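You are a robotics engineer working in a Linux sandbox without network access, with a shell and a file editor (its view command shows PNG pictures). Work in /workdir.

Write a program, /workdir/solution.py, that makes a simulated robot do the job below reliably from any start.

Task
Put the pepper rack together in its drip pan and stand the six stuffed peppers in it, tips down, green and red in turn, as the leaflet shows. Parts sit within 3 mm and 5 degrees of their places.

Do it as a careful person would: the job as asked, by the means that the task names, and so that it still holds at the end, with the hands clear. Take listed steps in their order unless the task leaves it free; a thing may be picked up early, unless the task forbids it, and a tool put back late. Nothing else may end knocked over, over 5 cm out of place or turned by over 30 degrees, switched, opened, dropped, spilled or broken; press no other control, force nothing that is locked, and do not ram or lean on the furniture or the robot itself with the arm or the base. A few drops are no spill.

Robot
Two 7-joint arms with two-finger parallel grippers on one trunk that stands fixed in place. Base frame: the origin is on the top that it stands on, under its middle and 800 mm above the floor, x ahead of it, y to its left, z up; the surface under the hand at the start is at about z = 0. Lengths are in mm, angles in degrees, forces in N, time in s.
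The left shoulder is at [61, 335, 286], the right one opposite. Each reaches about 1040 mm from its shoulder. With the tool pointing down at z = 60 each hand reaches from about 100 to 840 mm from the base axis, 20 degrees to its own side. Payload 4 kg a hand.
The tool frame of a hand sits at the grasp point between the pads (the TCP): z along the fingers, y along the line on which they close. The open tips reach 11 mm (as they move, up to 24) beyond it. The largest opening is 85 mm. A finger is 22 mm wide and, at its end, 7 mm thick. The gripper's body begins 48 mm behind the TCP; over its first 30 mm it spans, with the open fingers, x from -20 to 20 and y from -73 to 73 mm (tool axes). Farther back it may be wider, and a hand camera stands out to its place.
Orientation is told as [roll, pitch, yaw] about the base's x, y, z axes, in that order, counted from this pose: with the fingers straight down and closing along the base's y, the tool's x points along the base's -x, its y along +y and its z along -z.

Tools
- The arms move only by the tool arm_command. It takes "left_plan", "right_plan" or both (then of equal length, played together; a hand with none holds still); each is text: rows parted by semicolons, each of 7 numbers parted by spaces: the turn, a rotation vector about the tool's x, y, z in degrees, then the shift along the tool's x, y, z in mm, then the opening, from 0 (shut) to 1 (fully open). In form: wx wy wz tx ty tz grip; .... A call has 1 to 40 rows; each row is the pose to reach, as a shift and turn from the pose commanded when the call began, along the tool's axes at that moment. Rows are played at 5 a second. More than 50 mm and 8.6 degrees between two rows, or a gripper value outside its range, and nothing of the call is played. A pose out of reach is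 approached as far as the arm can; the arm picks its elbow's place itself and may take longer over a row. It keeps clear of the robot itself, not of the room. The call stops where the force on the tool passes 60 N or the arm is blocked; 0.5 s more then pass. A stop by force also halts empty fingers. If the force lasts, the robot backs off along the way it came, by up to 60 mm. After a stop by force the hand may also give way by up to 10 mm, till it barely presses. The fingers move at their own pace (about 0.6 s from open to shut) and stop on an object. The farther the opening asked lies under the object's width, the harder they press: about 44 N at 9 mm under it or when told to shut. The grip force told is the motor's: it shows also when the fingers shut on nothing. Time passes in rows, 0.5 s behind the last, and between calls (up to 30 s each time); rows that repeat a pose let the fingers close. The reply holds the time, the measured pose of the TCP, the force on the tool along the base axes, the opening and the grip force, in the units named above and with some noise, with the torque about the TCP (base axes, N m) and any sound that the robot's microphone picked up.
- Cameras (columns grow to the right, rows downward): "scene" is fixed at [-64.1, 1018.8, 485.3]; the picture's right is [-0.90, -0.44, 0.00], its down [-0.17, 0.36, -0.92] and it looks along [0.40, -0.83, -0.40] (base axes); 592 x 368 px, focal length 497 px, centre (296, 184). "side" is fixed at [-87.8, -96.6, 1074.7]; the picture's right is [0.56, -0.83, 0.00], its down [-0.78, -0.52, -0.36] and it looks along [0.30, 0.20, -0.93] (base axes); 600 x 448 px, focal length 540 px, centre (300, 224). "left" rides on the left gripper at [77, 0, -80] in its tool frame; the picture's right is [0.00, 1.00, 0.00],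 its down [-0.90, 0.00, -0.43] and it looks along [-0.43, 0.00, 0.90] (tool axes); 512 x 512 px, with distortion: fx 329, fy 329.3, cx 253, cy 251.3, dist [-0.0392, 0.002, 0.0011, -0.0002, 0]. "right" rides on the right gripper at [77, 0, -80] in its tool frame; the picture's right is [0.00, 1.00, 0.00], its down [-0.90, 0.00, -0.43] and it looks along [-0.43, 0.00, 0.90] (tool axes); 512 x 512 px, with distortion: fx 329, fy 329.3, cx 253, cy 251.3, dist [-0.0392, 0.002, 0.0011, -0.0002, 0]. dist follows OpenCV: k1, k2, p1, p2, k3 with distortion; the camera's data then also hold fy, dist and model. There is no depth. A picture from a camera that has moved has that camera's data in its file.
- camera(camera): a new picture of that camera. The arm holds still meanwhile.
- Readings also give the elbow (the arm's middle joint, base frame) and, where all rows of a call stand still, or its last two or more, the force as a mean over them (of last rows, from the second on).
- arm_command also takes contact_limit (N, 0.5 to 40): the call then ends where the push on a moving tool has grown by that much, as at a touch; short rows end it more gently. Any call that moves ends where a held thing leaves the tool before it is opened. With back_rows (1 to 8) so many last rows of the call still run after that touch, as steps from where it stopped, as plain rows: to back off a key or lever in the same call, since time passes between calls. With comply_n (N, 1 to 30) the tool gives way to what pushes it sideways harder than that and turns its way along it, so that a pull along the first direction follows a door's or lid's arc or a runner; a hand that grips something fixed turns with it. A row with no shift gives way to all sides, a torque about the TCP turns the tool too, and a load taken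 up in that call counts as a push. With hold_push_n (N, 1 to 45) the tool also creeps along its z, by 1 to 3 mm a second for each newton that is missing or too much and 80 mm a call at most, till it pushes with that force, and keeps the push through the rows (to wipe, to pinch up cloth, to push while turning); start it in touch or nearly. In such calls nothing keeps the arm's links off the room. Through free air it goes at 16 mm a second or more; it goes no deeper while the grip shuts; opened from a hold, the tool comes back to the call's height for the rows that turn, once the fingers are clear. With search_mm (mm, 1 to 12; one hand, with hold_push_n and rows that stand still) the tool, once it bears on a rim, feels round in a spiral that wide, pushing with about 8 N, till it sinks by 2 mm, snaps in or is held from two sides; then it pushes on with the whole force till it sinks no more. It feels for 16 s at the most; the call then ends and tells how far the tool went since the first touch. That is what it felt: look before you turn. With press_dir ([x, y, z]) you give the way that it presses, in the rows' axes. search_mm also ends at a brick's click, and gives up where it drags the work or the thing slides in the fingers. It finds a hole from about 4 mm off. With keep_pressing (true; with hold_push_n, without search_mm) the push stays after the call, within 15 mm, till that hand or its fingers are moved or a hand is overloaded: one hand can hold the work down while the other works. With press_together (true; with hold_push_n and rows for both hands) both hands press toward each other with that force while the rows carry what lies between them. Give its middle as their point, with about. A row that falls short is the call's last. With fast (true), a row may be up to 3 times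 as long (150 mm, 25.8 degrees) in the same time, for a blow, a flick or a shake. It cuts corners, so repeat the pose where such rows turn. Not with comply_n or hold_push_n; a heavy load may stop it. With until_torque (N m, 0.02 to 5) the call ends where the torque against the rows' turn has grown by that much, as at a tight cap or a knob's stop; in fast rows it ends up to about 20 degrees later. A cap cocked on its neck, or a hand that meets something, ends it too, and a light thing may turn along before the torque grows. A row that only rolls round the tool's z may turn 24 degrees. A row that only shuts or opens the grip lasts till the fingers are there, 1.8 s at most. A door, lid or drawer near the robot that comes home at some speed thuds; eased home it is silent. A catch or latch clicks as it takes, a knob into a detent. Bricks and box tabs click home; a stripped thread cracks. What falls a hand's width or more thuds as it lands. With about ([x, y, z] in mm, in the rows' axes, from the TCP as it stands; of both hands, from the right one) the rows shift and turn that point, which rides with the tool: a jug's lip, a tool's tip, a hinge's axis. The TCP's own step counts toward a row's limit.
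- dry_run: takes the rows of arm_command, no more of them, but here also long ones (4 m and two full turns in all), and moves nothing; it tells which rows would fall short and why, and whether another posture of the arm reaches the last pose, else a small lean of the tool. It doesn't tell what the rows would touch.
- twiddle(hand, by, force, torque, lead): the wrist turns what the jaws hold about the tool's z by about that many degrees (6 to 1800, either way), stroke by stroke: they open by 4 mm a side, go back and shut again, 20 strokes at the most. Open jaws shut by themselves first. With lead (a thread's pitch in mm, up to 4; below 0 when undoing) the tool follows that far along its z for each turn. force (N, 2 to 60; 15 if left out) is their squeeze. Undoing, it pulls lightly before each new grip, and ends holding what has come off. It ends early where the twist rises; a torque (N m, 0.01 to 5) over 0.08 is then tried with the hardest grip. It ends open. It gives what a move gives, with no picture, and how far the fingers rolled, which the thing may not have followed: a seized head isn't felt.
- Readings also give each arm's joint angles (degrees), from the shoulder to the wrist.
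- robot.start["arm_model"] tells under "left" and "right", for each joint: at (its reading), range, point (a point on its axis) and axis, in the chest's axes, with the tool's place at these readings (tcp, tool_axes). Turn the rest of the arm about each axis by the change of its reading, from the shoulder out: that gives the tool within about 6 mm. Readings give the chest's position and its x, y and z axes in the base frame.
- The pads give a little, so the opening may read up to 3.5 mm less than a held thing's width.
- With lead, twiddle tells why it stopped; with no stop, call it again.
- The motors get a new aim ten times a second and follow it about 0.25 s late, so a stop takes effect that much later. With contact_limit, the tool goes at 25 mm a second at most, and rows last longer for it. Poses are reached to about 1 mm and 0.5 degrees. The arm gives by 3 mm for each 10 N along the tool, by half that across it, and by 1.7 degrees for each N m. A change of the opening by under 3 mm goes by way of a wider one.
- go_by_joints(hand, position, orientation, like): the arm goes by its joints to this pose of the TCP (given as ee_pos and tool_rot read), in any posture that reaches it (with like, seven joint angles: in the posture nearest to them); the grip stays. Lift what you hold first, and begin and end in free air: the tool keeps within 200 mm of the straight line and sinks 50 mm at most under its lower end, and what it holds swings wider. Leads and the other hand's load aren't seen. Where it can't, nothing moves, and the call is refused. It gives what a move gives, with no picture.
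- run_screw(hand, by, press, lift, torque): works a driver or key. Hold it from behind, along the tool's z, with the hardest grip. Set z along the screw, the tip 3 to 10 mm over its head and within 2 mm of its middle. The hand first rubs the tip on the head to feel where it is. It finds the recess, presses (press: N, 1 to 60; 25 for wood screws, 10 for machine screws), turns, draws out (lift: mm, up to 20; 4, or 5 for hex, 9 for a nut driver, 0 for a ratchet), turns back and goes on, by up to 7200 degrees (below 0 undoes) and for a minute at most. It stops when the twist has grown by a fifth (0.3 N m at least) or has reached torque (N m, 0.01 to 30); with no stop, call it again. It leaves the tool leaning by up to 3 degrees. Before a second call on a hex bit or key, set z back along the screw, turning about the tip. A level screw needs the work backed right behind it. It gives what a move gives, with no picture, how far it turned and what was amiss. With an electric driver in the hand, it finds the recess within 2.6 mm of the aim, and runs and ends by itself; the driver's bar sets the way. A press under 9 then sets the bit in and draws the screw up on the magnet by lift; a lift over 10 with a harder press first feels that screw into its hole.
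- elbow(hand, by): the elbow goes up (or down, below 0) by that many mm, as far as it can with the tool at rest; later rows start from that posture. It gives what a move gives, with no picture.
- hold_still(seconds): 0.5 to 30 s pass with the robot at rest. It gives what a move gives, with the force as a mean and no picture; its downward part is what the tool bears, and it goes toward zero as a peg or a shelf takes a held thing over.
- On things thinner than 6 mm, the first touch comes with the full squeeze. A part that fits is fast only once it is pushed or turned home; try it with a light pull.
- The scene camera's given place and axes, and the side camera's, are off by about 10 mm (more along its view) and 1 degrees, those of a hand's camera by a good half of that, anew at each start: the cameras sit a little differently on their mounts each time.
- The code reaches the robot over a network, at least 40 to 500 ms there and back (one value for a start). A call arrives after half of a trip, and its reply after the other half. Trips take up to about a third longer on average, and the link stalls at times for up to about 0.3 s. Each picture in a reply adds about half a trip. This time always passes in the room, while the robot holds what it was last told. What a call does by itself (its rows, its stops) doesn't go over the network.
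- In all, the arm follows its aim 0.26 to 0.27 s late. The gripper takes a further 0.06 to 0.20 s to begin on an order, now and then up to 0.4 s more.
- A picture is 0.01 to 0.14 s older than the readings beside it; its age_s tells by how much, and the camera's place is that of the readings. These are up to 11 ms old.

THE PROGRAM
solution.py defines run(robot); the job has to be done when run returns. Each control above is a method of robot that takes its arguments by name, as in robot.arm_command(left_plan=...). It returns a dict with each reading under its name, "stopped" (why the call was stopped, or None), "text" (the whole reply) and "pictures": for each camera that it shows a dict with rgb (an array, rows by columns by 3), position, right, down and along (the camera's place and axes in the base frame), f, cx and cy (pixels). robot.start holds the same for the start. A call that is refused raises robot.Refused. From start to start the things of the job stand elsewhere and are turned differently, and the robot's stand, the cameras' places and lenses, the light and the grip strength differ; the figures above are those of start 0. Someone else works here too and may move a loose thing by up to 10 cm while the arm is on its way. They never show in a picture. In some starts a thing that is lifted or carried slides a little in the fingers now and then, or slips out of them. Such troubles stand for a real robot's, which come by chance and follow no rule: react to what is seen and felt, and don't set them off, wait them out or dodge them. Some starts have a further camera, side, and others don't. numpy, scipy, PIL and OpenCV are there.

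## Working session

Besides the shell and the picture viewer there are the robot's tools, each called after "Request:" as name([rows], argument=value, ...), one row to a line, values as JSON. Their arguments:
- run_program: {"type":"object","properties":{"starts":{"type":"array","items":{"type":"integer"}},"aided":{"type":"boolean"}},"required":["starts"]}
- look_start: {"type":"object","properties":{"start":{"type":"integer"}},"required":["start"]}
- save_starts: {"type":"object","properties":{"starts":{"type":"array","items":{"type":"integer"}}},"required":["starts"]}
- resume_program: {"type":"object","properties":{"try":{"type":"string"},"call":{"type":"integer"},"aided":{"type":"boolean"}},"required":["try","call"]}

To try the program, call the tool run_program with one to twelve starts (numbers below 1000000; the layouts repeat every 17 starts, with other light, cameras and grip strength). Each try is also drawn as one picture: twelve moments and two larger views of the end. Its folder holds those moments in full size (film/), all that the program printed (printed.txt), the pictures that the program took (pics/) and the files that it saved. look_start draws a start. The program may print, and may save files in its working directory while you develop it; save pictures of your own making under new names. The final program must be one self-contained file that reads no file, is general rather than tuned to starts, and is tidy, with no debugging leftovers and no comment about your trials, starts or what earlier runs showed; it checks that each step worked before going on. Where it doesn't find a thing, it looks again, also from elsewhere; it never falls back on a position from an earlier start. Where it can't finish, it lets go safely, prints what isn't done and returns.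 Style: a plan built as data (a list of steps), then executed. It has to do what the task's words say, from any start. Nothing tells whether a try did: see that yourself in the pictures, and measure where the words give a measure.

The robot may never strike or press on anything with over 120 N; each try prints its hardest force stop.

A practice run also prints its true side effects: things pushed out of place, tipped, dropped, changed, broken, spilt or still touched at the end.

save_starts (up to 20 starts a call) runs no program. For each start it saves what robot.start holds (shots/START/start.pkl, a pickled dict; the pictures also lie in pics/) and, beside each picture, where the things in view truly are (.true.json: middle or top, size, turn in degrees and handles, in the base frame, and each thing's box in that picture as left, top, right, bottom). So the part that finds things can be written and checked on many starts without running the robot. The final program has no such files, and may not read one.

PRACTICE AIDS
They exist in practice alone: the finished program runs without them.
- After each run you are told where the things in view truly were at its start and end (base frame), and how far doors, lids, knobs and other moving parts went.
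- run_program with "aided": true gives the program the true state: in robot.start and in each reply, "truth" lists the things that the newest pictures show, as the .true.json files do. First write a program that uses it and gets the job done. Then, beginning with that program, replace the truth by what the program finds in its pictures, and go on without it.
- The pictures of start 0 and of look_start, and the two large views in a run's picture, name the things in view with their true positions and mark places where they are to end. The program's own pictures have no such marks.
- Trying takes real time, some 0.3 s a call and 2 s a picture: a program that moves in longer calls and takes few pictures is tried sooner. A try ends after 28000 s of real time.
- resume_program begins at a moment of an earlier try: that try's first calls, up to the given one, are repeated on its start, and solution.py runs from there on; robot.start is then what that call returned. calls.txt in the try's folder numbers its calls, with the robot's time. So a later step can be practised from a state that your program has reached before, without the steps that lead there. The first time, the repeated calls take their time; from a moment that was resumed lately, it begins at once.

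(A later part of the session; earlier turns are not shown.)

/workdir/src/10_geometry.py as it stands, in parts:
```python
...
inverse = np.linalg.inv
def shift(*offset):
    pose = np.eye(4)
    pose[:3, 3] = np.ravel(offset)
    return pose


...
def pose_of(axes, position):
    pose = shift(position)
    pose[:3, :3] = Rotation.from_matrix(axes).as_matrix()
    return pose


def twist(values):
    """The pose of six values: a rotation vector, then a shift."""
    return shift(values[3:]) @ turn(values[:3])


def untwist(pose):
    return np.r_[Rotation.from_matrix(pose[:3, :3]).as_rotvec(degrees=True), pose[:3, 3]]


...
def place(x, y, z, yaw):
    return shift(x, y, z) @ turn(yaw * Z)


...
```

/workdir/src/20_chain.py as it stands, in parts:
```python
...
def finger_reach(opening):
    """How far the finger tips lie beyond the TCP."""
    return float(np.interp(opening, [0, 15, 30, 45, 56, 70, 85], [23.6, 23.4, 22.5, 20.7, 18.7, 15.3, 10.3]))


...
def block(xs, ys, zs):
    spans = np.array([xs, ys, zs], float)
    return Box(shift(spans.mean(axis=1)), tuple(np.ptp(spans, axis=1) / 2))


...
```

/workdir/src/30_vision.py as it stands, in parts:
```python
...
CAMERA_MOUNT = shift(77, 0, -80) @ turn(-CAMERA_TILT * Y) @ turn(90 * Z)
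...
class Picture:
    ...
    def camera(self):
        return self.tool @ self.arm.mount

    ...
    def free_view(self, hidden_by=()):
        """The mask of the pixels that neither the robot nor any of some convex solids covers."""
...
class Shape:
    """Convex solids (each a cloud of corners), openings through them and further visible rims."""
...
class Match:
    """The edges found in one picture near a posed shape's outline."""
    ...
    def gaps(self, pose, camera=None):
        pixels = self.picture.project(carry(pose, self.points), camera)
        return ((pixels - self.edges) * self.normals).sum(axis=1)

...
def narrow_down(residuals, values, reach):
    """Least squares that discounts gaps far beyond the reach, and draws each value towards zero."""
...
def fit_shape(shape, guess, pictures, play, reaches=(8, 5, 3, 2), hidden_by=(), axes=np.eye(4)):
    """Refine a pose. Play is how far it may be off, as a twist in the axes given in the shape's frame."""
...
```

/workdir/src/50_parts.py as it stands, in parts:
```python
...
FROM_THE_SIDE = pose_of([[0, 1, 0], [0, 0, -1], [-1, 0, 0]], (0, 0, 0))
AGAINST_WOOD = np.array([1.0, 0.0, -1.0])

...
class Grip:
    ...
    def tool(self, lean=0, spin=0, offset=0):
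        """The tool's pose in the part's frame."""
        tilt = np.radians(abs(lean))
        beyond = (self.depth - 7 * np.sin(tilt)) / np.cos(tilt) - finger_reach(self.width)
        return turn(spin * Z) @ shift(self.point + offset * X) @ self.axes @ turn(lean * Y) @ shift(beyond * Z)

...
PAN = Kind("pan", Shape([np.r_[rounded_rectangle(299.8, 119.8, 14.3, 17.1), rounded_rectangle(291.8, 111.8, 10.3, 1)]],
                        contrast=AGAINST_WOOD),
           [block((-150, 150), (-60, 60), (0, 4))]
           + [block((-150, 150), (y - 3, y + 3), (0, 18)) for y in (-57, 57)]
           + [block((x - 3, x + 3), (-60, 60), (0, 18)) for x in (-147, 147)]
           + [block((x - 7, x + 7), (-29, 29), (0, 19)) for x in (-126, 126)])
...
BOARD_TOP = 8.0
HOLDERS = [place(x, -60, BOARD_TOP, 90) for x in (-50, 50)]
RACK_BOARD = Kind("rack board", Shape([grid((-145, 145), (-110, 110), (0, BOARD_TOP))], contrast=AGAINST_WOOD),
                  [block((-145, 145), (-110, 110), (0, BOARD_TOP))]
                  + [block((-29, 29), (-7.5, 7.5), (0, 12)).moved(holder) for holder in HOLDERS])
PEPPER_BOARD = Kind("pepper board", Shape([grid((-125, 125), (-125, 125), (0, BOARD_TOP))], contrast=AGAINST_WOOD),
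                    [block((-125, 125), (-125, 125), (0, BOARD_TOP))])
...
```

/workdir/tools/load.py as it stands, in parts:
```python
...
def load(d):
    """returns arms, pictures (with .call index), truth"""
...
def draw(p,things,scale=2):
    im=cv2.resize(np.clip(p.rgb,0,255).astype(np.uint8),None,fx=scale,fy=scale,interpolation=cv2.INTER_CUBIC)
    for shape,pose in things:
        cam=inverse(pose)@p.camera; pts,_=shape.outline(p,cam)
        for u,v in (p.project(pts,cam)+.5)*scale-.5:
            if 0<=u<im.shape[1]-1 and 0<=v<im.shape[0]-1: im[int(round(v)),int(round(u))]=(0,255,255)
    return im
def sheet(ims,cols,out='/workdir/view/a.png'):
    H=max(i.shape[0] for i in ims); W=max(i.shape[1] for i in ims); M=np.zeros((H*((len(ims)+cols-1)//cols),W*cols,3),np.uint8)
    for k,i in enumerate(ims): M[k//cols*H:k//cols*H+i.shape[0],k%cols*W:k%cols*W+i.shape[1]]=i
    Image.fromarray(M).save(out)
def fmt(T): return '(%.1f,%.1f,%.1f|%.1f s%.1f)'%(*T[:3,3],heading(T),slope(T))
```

View /workdir/view/a.png

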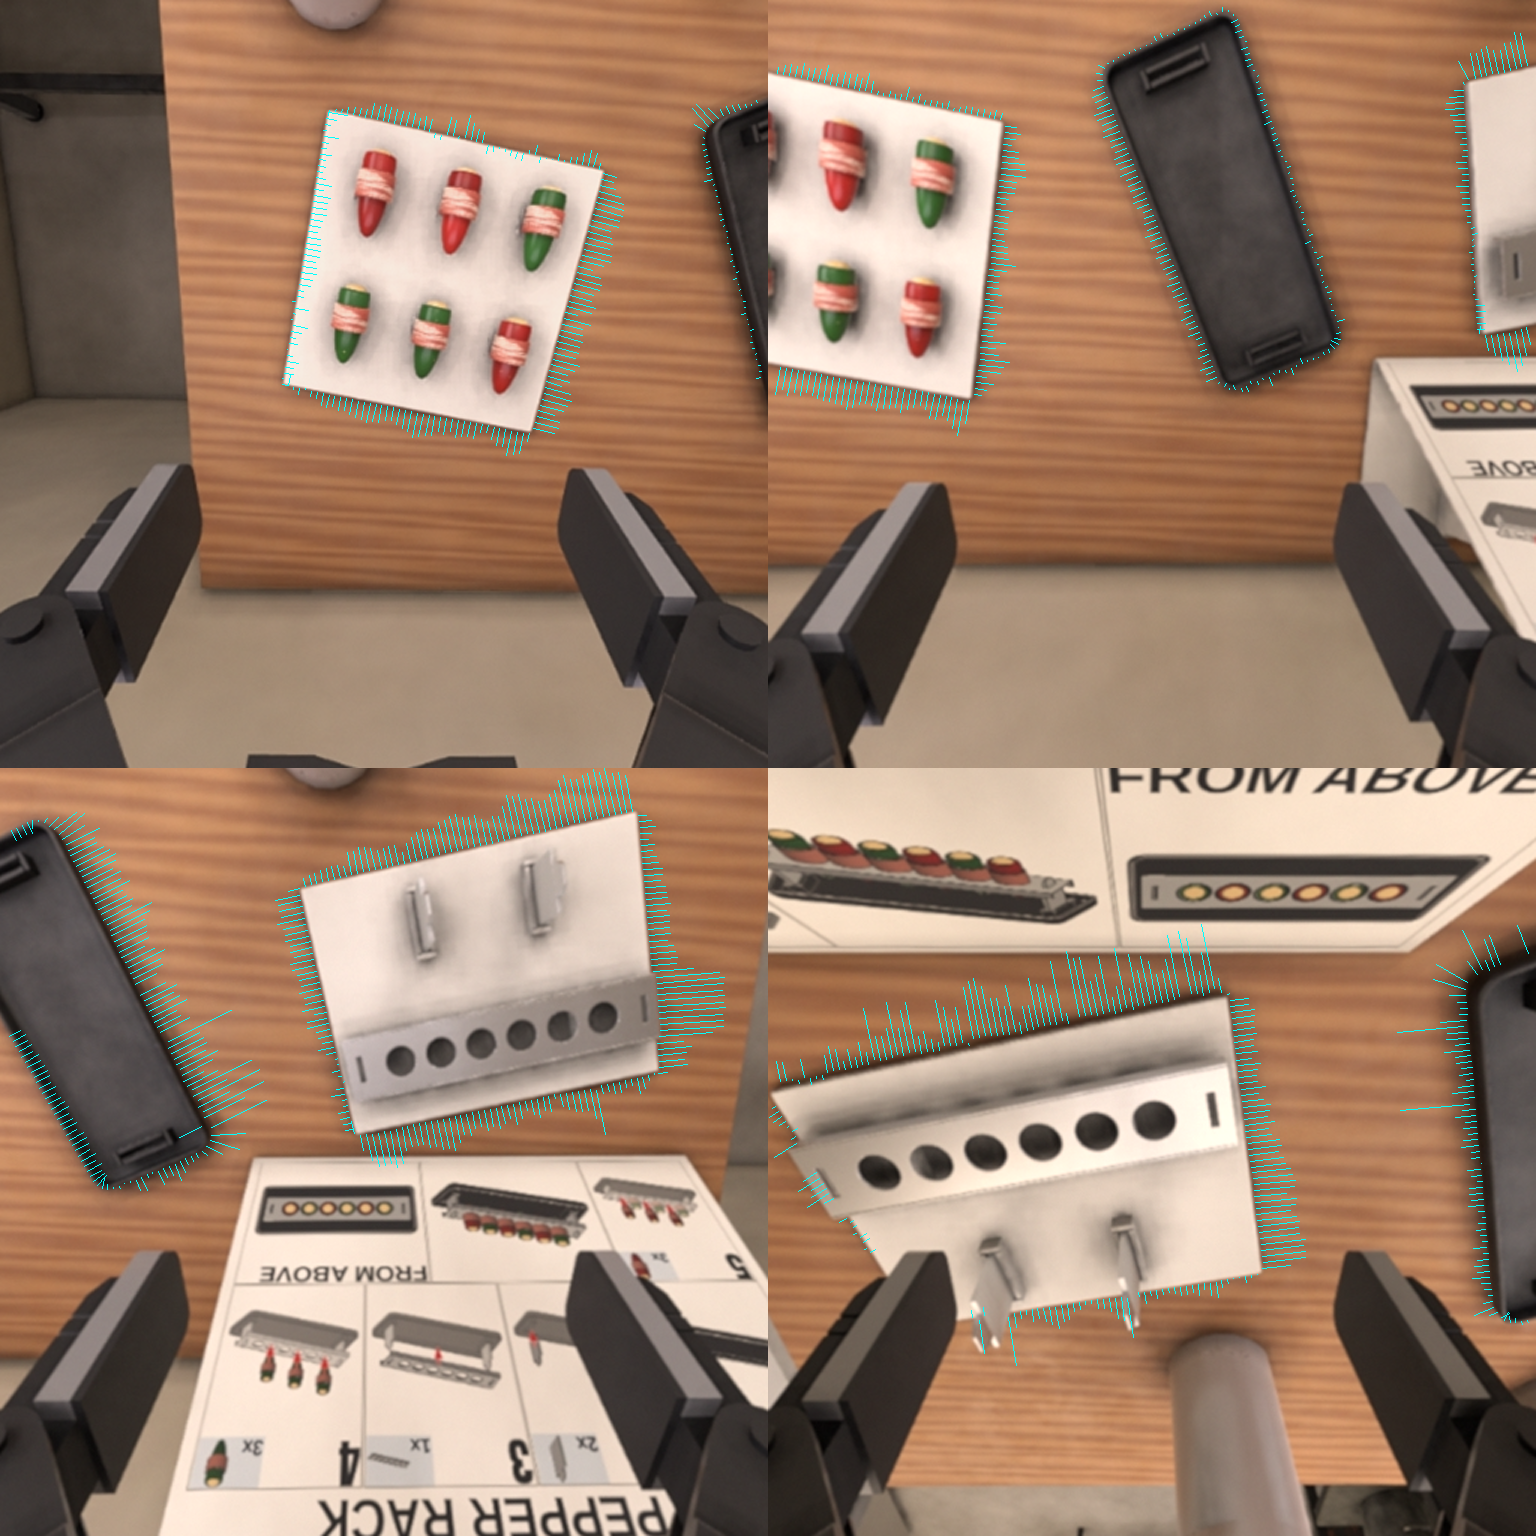

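```bash
cd /workdir; python3 - <<'E'
p='src/50_parts.py'; s=open(p).read()
s=s.replace("""                        contrast=AGAINST_WOOD),
           [block((-150""","""                        contrast=DARK_ON_WOOD, shown=lambda points: points[:, 2] > 16),
           [block((-150""")
s=s.replace("AGAINST_WOOD = np.array([1.0, 0.0, -1.0])","DARK_ON_WOOD = np.array([1.0, 0.0, -1.0])\nWHITE_ON_WOOD = np.array([0.0, -0.3, -0.5])")
s=s.replace("(0, BOARD_TOP))], contrast=AGAINST_WOOD)","[BOARD_TOP])], contrast=WHITE_ON_WOOD)")
s=s.replace("""for holder in HOLDERS])""","""for holder in HOLDERS]
                  + [block((x - 6, x + 6), (28, 72), (BOARD_TOP, 26)) for x in (-60, 60)])""")
open(p,'w').write(s)
E
python3 tools/bundle.py
```

```text
007_start0 [([294.0, 104.0, 10.0], -157.0), ([316.0, -237.0, 6.0], -101.0), ([262.0, 471.0, 13.0], -78.0)]
  lens 0 offs 0 ['(294.0,104.4,0.0|-157.4 s0.0)', '(262.0,470.2,0.0|-78.0 s0.0)', '(316.6,-236.8,0.0|-100.7 s0.0)']
     L [ 0.05  0.75 -0.07 -0.94  0.41  5.8 ] [0. 0. 0. 0. 0. 0.] R [ 0.5   0.21 -0.6  -0.62  3.24 -0.53] [0. 0. 0. 0. 0. 0.]
     l6:0=0.43 l10:0=0.36 l13:0=0.15 l15:0=0.11 l17:0=0.14 r21:0=0.07 r23:0=0.13 l6:1=0.89 l10:1=0.20 l13:1=0.07 l15:1=0.13 l19:1=0.14 r4:2=0.27 l6:2=0.17
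  lens 1 offs 0 ['(294.0,104.5,0.0|-157.4 s0.0)', '(261.9,470.3,0.0|-78.0 s0.0)', '(316.5,-237.0,0.0|-100.7 s0.0)']
     L [ 0.07  0.72 -0.07 -1.08  0.24  7.04] [-0.47 -0.37 -0.32  0.    0.    0.  ] R [ 0.66  0.05 -0.66 -0.11  2.75  1.51] [-0.75 -0.34 -1.65  0.    0.    0.  ]
     l6:0=0.27 l10:0=0.14 l13:0=0.12 l15:0=0.08 l17:0=0.10 r21:0=0.07 r23:0=0.11 l6:1=0.46 l10:1=0.11 l13:1=0.11 l15:1=0.10 l19:1=0.14 r4:2=0.06 l6:2=0.06
  lens 0 offs 1 ['(293.9,104.5,0.0|-157.4 s0.0)', '(261.8,470.3,0.0|-78.0 s0.0)', '(316.5,-236.8,0.0|-100.7 s0.0)']
     L [ 0.04  0.75 -0.09 -0.96  0.02  6.63] [ 0.    0.    0.   -0.07  0.06  0.88] R [ 0.49  0.23 -0.62 -0.72  3.14 -0.46] [ 0.    0.    0.   -0.08 -0.01  0.08]
     l6:0=0.39 l10:0=0.41 l13:0=0.15 l15:0=0.09 l17:0=0.13 r21:0=0.07 r23:0=0.13 l6:1=0.85 l10:1=0.20 l13:1=0.08 l15:1=0.13 l19:1=0.14 r4:2=0.27 l6:2=0.18
007_start4 [([431.0, 6.0, 10.0], 131.0), ([403.0, -320.0, 6.0], -84.0), ([348.0, 350.0, 13.0], -95.0)]
  lens 0 offs 0 ['(430.9,5.8,0.0|131.2 s0.0)', '(347.8,350.0,0.0|-95.4 s0.0)', '(403.2,-319.8,0.0|-84.3 s0.0)']
     L [ 0.21  0.15  0.26 -0.18 -2.81  1.3 ] [0. 0. 0. 0. 0. 0.] R [-0.84 -0.29 -0.1  -1.02  1.29 -3.69] [0. 0. 0. 0. 0. 0.]
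     r4:0=0.20 l6:0=0.20 l10:0=0.93 l13:0=0.21 l15:0=0.35 l17:0=0.40 r21:0=0.24 r24:0=0.14 l6:1=0.31 l10:1=0.29 l15:1=0.30 l19:1=0.45 r4:2=0.26 l6:2=0.19 l17:2=0.08
  lens 1 offs 0 ['(430.9,5.8,0.0|131.2 s0.0)', '(347.8,350.1,0.0|-95.5 s0.0)', '(402.6,-320.1,0.0|-84.3 s0.0)']
     L [ 0.3   0.09  0.3  -0.33 -3.03  3.28] [-0.77 -0.69 -0.76  0.    0.    0.  ] R [-0.81 -0.37 -0.1  -0.28  1.47 -1.74] [-0.77  0.08  0.33  0.    0.    0.  ]
     r4:0=0.10 l6:0=0.41 l10:0=0.75 l13:0=0.27 l15:0=0.35 l17:0=0.25 r21:0=0.31 r24:0=0.16 l6:1=0.08 l10:1=0.10 l15:1=0.18 l19:1=0.25 r4:2=0.08 l6:2=0.05 l17:2=0.24
  lens 0 offs 1 ['(431.0,5.8,0.0|131.2 s0.0)', '(347.6,350.0,0.0|-95.4 s0.0)', '(403.4,-319.8,0.0|-84.3 s0.0)']
     L [ 0.2   0.24  0.27 -0.77 -2.79  1.28] [ 0.    0.    0.   -0.15 -0.19 -0.05] R [-0.89 -0.36 -0.11 -0.48  0.4  -2.1 ] [0.   0.   0.   0.17 0.18 1.68]
     r4:0=0.29 l6:0=0.24 l10:0=0.87 l13:0=0.13 l15:0=0.35 l17:0=0.33 r21:0=0.28 r24:0=0.12 l6:1=0.26 l10:1=0.31 l15:1=0.35 l19:1=0.41 r4:2=0.25 l6:2=0.34 l17:2=0.16
008_start31 [([233.0, 29.0, 10.0], -90.0), ([283.0, -332.0, 6.0], -87.0), ([291.0, 357.0, 13.0], -85.0)]
  lens 0 offs 0 ['(233.8,28.4,0.0|-90.0 s0.0)', '(291.0,357.2,0.0|-84.7 s0.0)', '(282.5,-332.0,0.0|-86.8 s0.0)']
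     L [ 0.29  0.43 -0.42 -1.61  8.32 12.18] [0. 0. 0. 0. 0. 0.] R [  0.23   0.51  -0.38   0.76  -0.36 -13.16] [0. 0. 0. 0. 0. 0.]
     r4:0=0.18 l6:0=0.86 l10:0=0.10 l12:0=0.22 l14:0=0.52 r19:0=0.32 r21:0=0.77 l6:1=0.60 l8:1=0.24 l10:1=0.19 l12:1=0.12 l16:1=0.44 r4:2=0.20 l6:2=0.22 r19:2=0.29
  lens 1 offs 0 ['(233.8,28.4,0.0|-90.0 s0.0)', '(291.1,357.2,0.0|-84.6 s0.0)', '(282.9,-332.7,0.0|-86.9 s0.0)']
     L [ 0.28  0.49 -0.4  -1.38  8.12 13.59] [-0.6   0.8  -0.25  0.    0.    0.  ] R [  0.13   0.35  -0.41   2.08  -1.24 -11.09] [-0.79  0.31  0.01  0.    0.    0.  ]
     r4:0=0.20 l6:0=0.79 l10:0=0.13 l12:0=0.16 l14:0=0.50 r19:0=0.33 r21:0=0.65 l6:1=0.65 l8:1=0.10 l10:1=0.18 l12:1=0.20 l16:1=0.22 r4:2=0.13 l6:2=0.27 r19:2=0.48
  lens 0 offs 1 ['(233.7,28.5,0.0|-89.9 s0.0)', '(290.8,357.2,0.0|-84.6 s0.0)', '(282.8,-331.8,0.0|-86.7 s0.0)']
     L [ 0.21  0.45 -0.46 -1.65  7.24 13.95] [ 0.    0.    0.    0.03 -0.02  1.93] R [  0.36   0.44  -0.53   1.3    1.7  -15.6 ] [ 0.    0.    0.   -0.24  0.17 -3.07]
     r4:0=0.17 l6:0=0.80 l10:0=0.11 l12:0=0.17 l14:0=0.58 r19:0=0.38 r21:0=0.55 l6:1=0.72 l8:1=0.24 l10:1=0.16 l12:1=0.13 l16:1=0.42 r4:2=0.19 l6:2=0.12 r19:2=0.37
```

```bash
cd /workdir; cat > tools/t.py <<'E'
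exec(open('tools/load.py').read())
d='008_start31'
A,P,T=load(d); st,log=pickle.load(open(f'runs/{d}/log.pkl','rb'))
A['left'].mount=CAMERA_MOUNT@twist([0.29,0.43,-0.42,-1.61,8.32,12.18]); A['right'].mount=CAMERA_MOUNT@twist([0.23,0.51,-0.38,0.76,-0.36,-13.16])
pan=place(233.8,28.4,0,-90)
ims=[]
for p in P:
    q=log[p.call-1][2]['pictures'][p.arm.name]; C=pose_of(np.c_[q['right'],q['down'],q['along']],q['position'])
    f=fit_shape(PAN.shape,pan,[p],(0,0,2,5,5,5),(4,2,2)); m=Match(p,PAN.shape,f.pose,2,p.free_view())
    print(p.arm.name,p.call,'told-tool',C[:3,3]-(p.tool@CAMERA_MOUNT)[:3,3],untwist(C@inverse(p.tool@CAMERA_MOUNT))[:3],fmt(f.pose),f.count,np.median(abs(m.gaps(f.pose))).round(2) if len(m.points) else 0, p.camera[:3,3])
    if p.call in(6,12,14,21):
        im=cv2.resize(np.clip(p.rgb,0,255).astype(np.uint8),None,fx=1.5,fy=1.5,interpolation=cv2.INTER_CUBIC)
        m=Match(p,PAN.shape,pan,3,p.free_view())
        for e,n,g in zip(m.edges,m.normals,m.gaps(pan)):
            a=(e+.5)*1.5; b=a-n*g*15; cv2.line(im,tuple(a.astype(int)),tuple(b.astype(int)),(0,255,255),1)
        ims.append(im)
sheet(ims,2)
E
python3 tools/t.py
```

```text
right 4 told-tool [ 0.93  0.56 -1.56] [ 0.04  0.11 -0.03] (234.7,26.1,1.9|-90.2 s0.0) 32 0.07 [ 347.17 -326.71  491.86]
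left 6 told-tool [-0.72  0.02 -0.28] [-0.    0.01 -0.05] (233.5,28.8,1.6|-90.0 s0.0) 154 0.33 [373.95  12.3  467.25]
left 8 told-tool [-0.69 -0.47 -0.37] [ 0.03  0.08 -0.09] (234.6,30.4,-0.8|-90.6 s0.0) 15 0.1 [355.16 342.47 466.61]
left 10 told-tool [-0.97  0.58 -0.13] [-0.04  0.05 -0.02] (233.8,28.4,-0.1|-90.0 s0.0) 278 0.09 [179.74  28.22 236.  ]
left 12 told-tool [-0.3  -0.07 -0.09] [-0.02  0.06 -0.11] (233.7,28.4,0.4|-89.9 s0.0) 217 0.1 [234.51 -24.74 232.5 ]
left 14 told-tool [-0.07  0.25 -0.37] [ 0.02  0.1  -0.1 ] (234.1,28.5,0.2|-90.0 s0.0) 275 0.49 [325.76  30.43 219.79]
left 16 told-tool [ 0.12 -0.03 -0.51] [ 0.08  0.11 -0.03] (233.6,29.0,-0.2|-90.0 s0.0) 1 0.03 [448.44 357.98 291.61]
right 19 told-tool [ 1.29 -0.18 -1.4 ] [-0.02  0.07 -0.14] (233.4,27.6,2.0|-90.0 s0.0) 256 0.1 [147.73 101.73 238.05]
right 21 told-tool [ 0.06 -0.   -1.11] [-0.05  0.12  0.02] (233.9,28.2,0.1|-90.1 s0.0) 270 0.61 [345.92  29.14 237.83]
```

View /workdir/view/a.png

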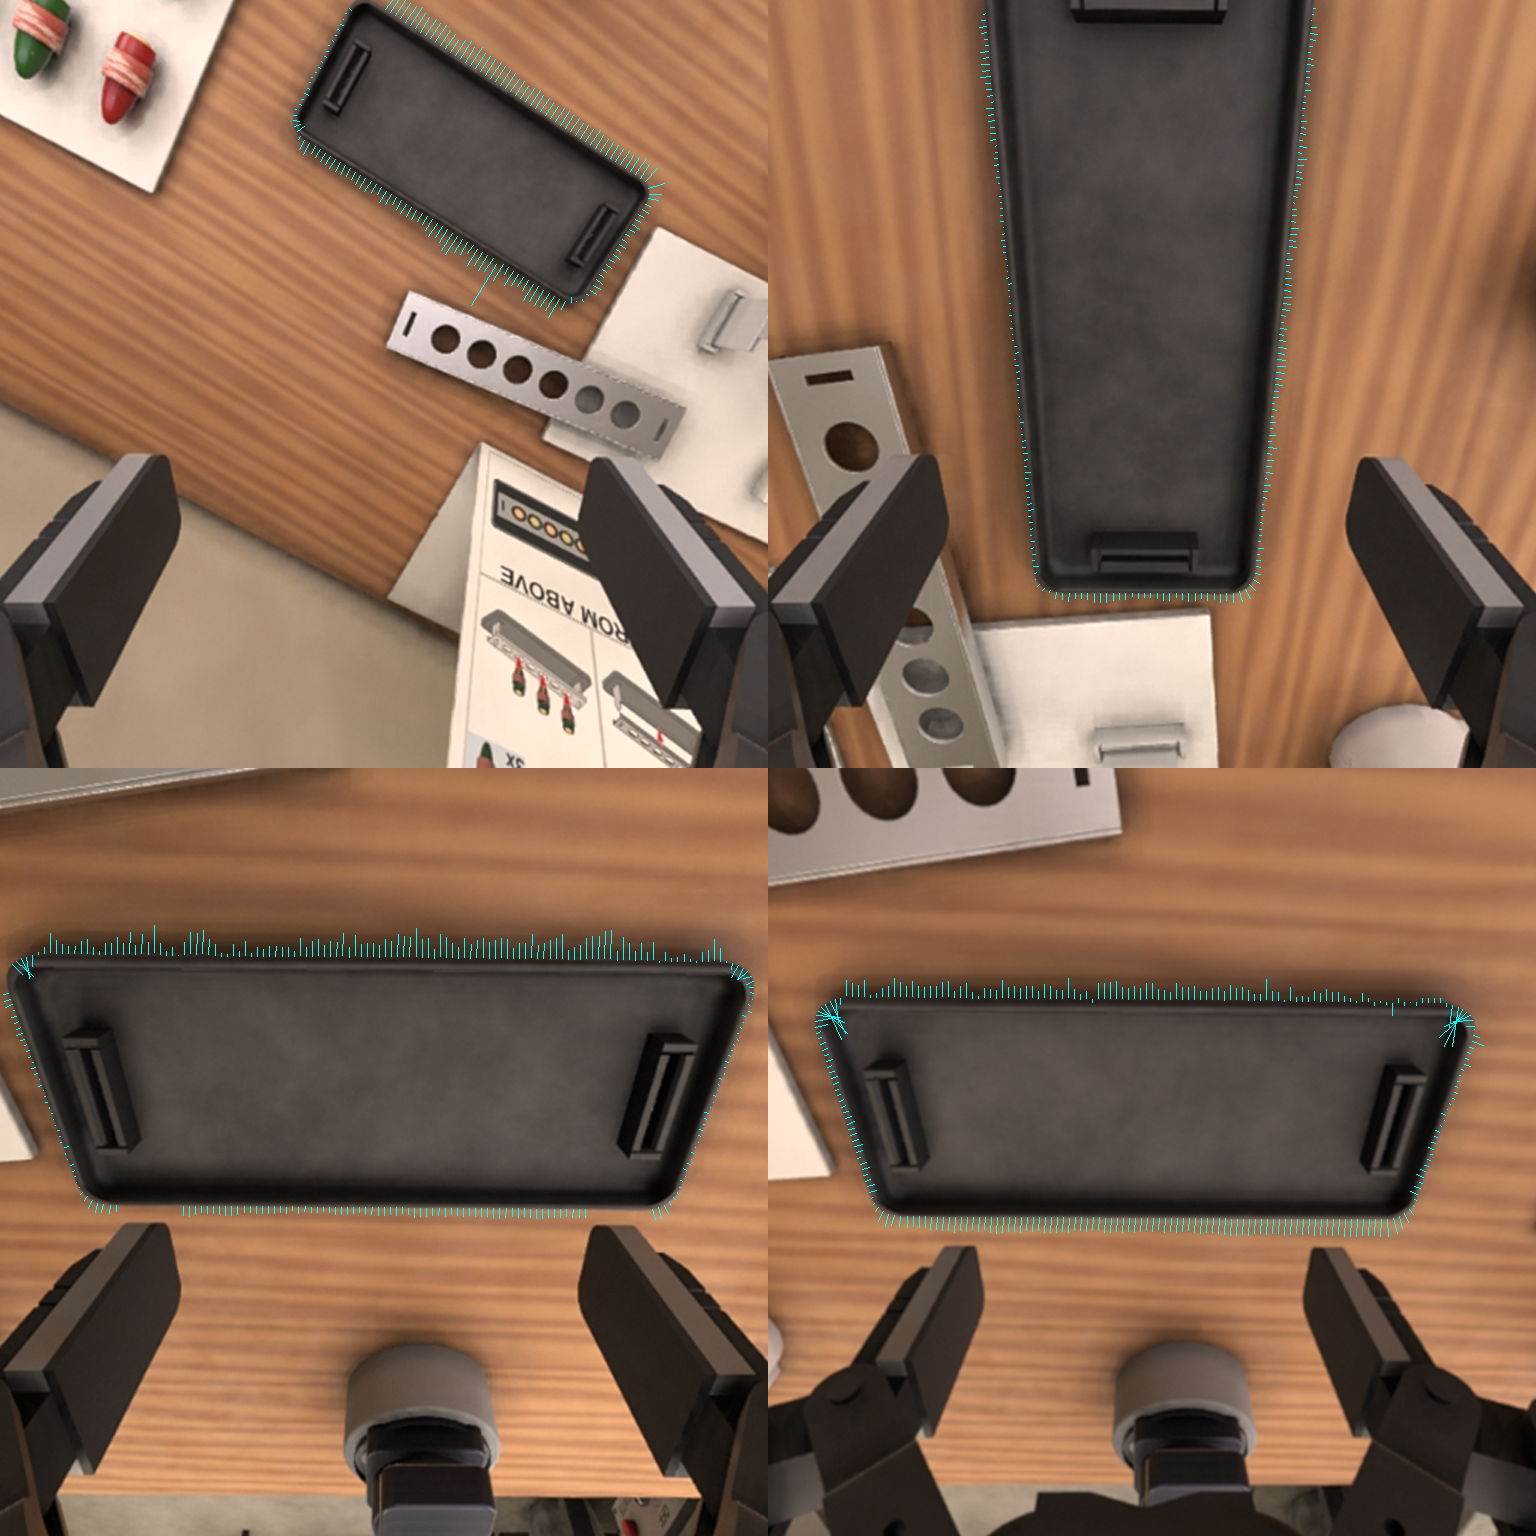

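```bash
cd /workdir; cat > tools/t.py <<'E'
exec(open('tools/load.py').read())
def pad(opening,side):
    tip=finger_reach(opening)
    rim = [(-10.6, -37), (-10.6, -3), (-9.7, -0.9), (-7.6, 0), (7.6, 0), (9.7, -0.9), (10.6, -3), (10.6, -37)]
    return Shape([np.array([(x, side * opening / 2, tip + z) for x, z in rim])],contrast=np.ones(3)/3,shown=lambda p:p[:,2]>tip-33)
ims=[]
for d,m0 in (('007_start0',([0.05,0.75,-0.07,-0.94,0.41,5.8],[0.5,0.21,-0.6,-0.62,3.24,-0.53])),('007_start4',([0.21,0.15,0.26,-0.18,-2.81,1.3],[-0.84,-0.29,-0.1,-1.02,1.29,-3.69])),('008_start31',([0.29,0.43,-0.42,-1.61,8.32,12.18],[0.23,0.51,-0.38,0.76,-0.36,-13.16]))):
    A,P,T=load(d)
    for a,m in zip(A.values(),m0):
        a.mount=CAMERA_MOUNT@twist(m); Q=[p for p in P if p.arm is a]; v=np.zeros(3); full=np.ones((512,512),np.uint8)
        for reach in(8,4,2,2):
            a.mount=CAMERA_MOUNT@twist(m)@shift(v*5)
            M=[Match(p,pad(85,s),p.tool,reach,full) for p in Q for s in(-1,1)]
            v=narrow_down(lambda v:np.concatenate([k.gaps(k.picture.tool,k.picture.tool@CAMERA_MOUNT@twist(m)@shift(v*5))*k.weights for k in M]),v,reach)
        print(d,a.name,a.width,v*5,np.array([np.median(abs(k.gaps(k.picture.tool))) for k in M]))
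        ims.append(draw(Q[0],[(pad(85,s),Q[0].tool) for s in(-1,1)],1.5)[420:])
sheet(ims,2)
E
python3 tools/t.py
```

```text
007_start0 left 85.3 [-0.12  0.26  0.33] [0.21 0.22 0.24 0.05 0.28 0.24 0.18 0.25 0.14 0.06 0.13 0.07]
007_start0 right 85.0 [-0.17  0.52 -0.14] [0.28 0.23 0.27 0.17 0.2  0.11]
007_start4 left 85.2 [0.3 2.2 1.2] [0.08 0.08 0.09 0.07 0.07 0.06 0.11 0.08 0.12 0.08 0.08 0.08]
007_start4 right 85.1 [-0.61  2.82  0.69] [0.08 0.09 0.1  0.08 0.09 0.12]
008_start31 left 84.9 [0.74 1.41 0.54] [0.07 0.14 0.06 0.12 0.08 0.15 0.11 0.14 0.09 0.14 0.12 0.13]
008_start31 right 85.3 [-1.15  0.92  0.07] [0.17 0.1  0.14 0.06 0.22 0.08]
```

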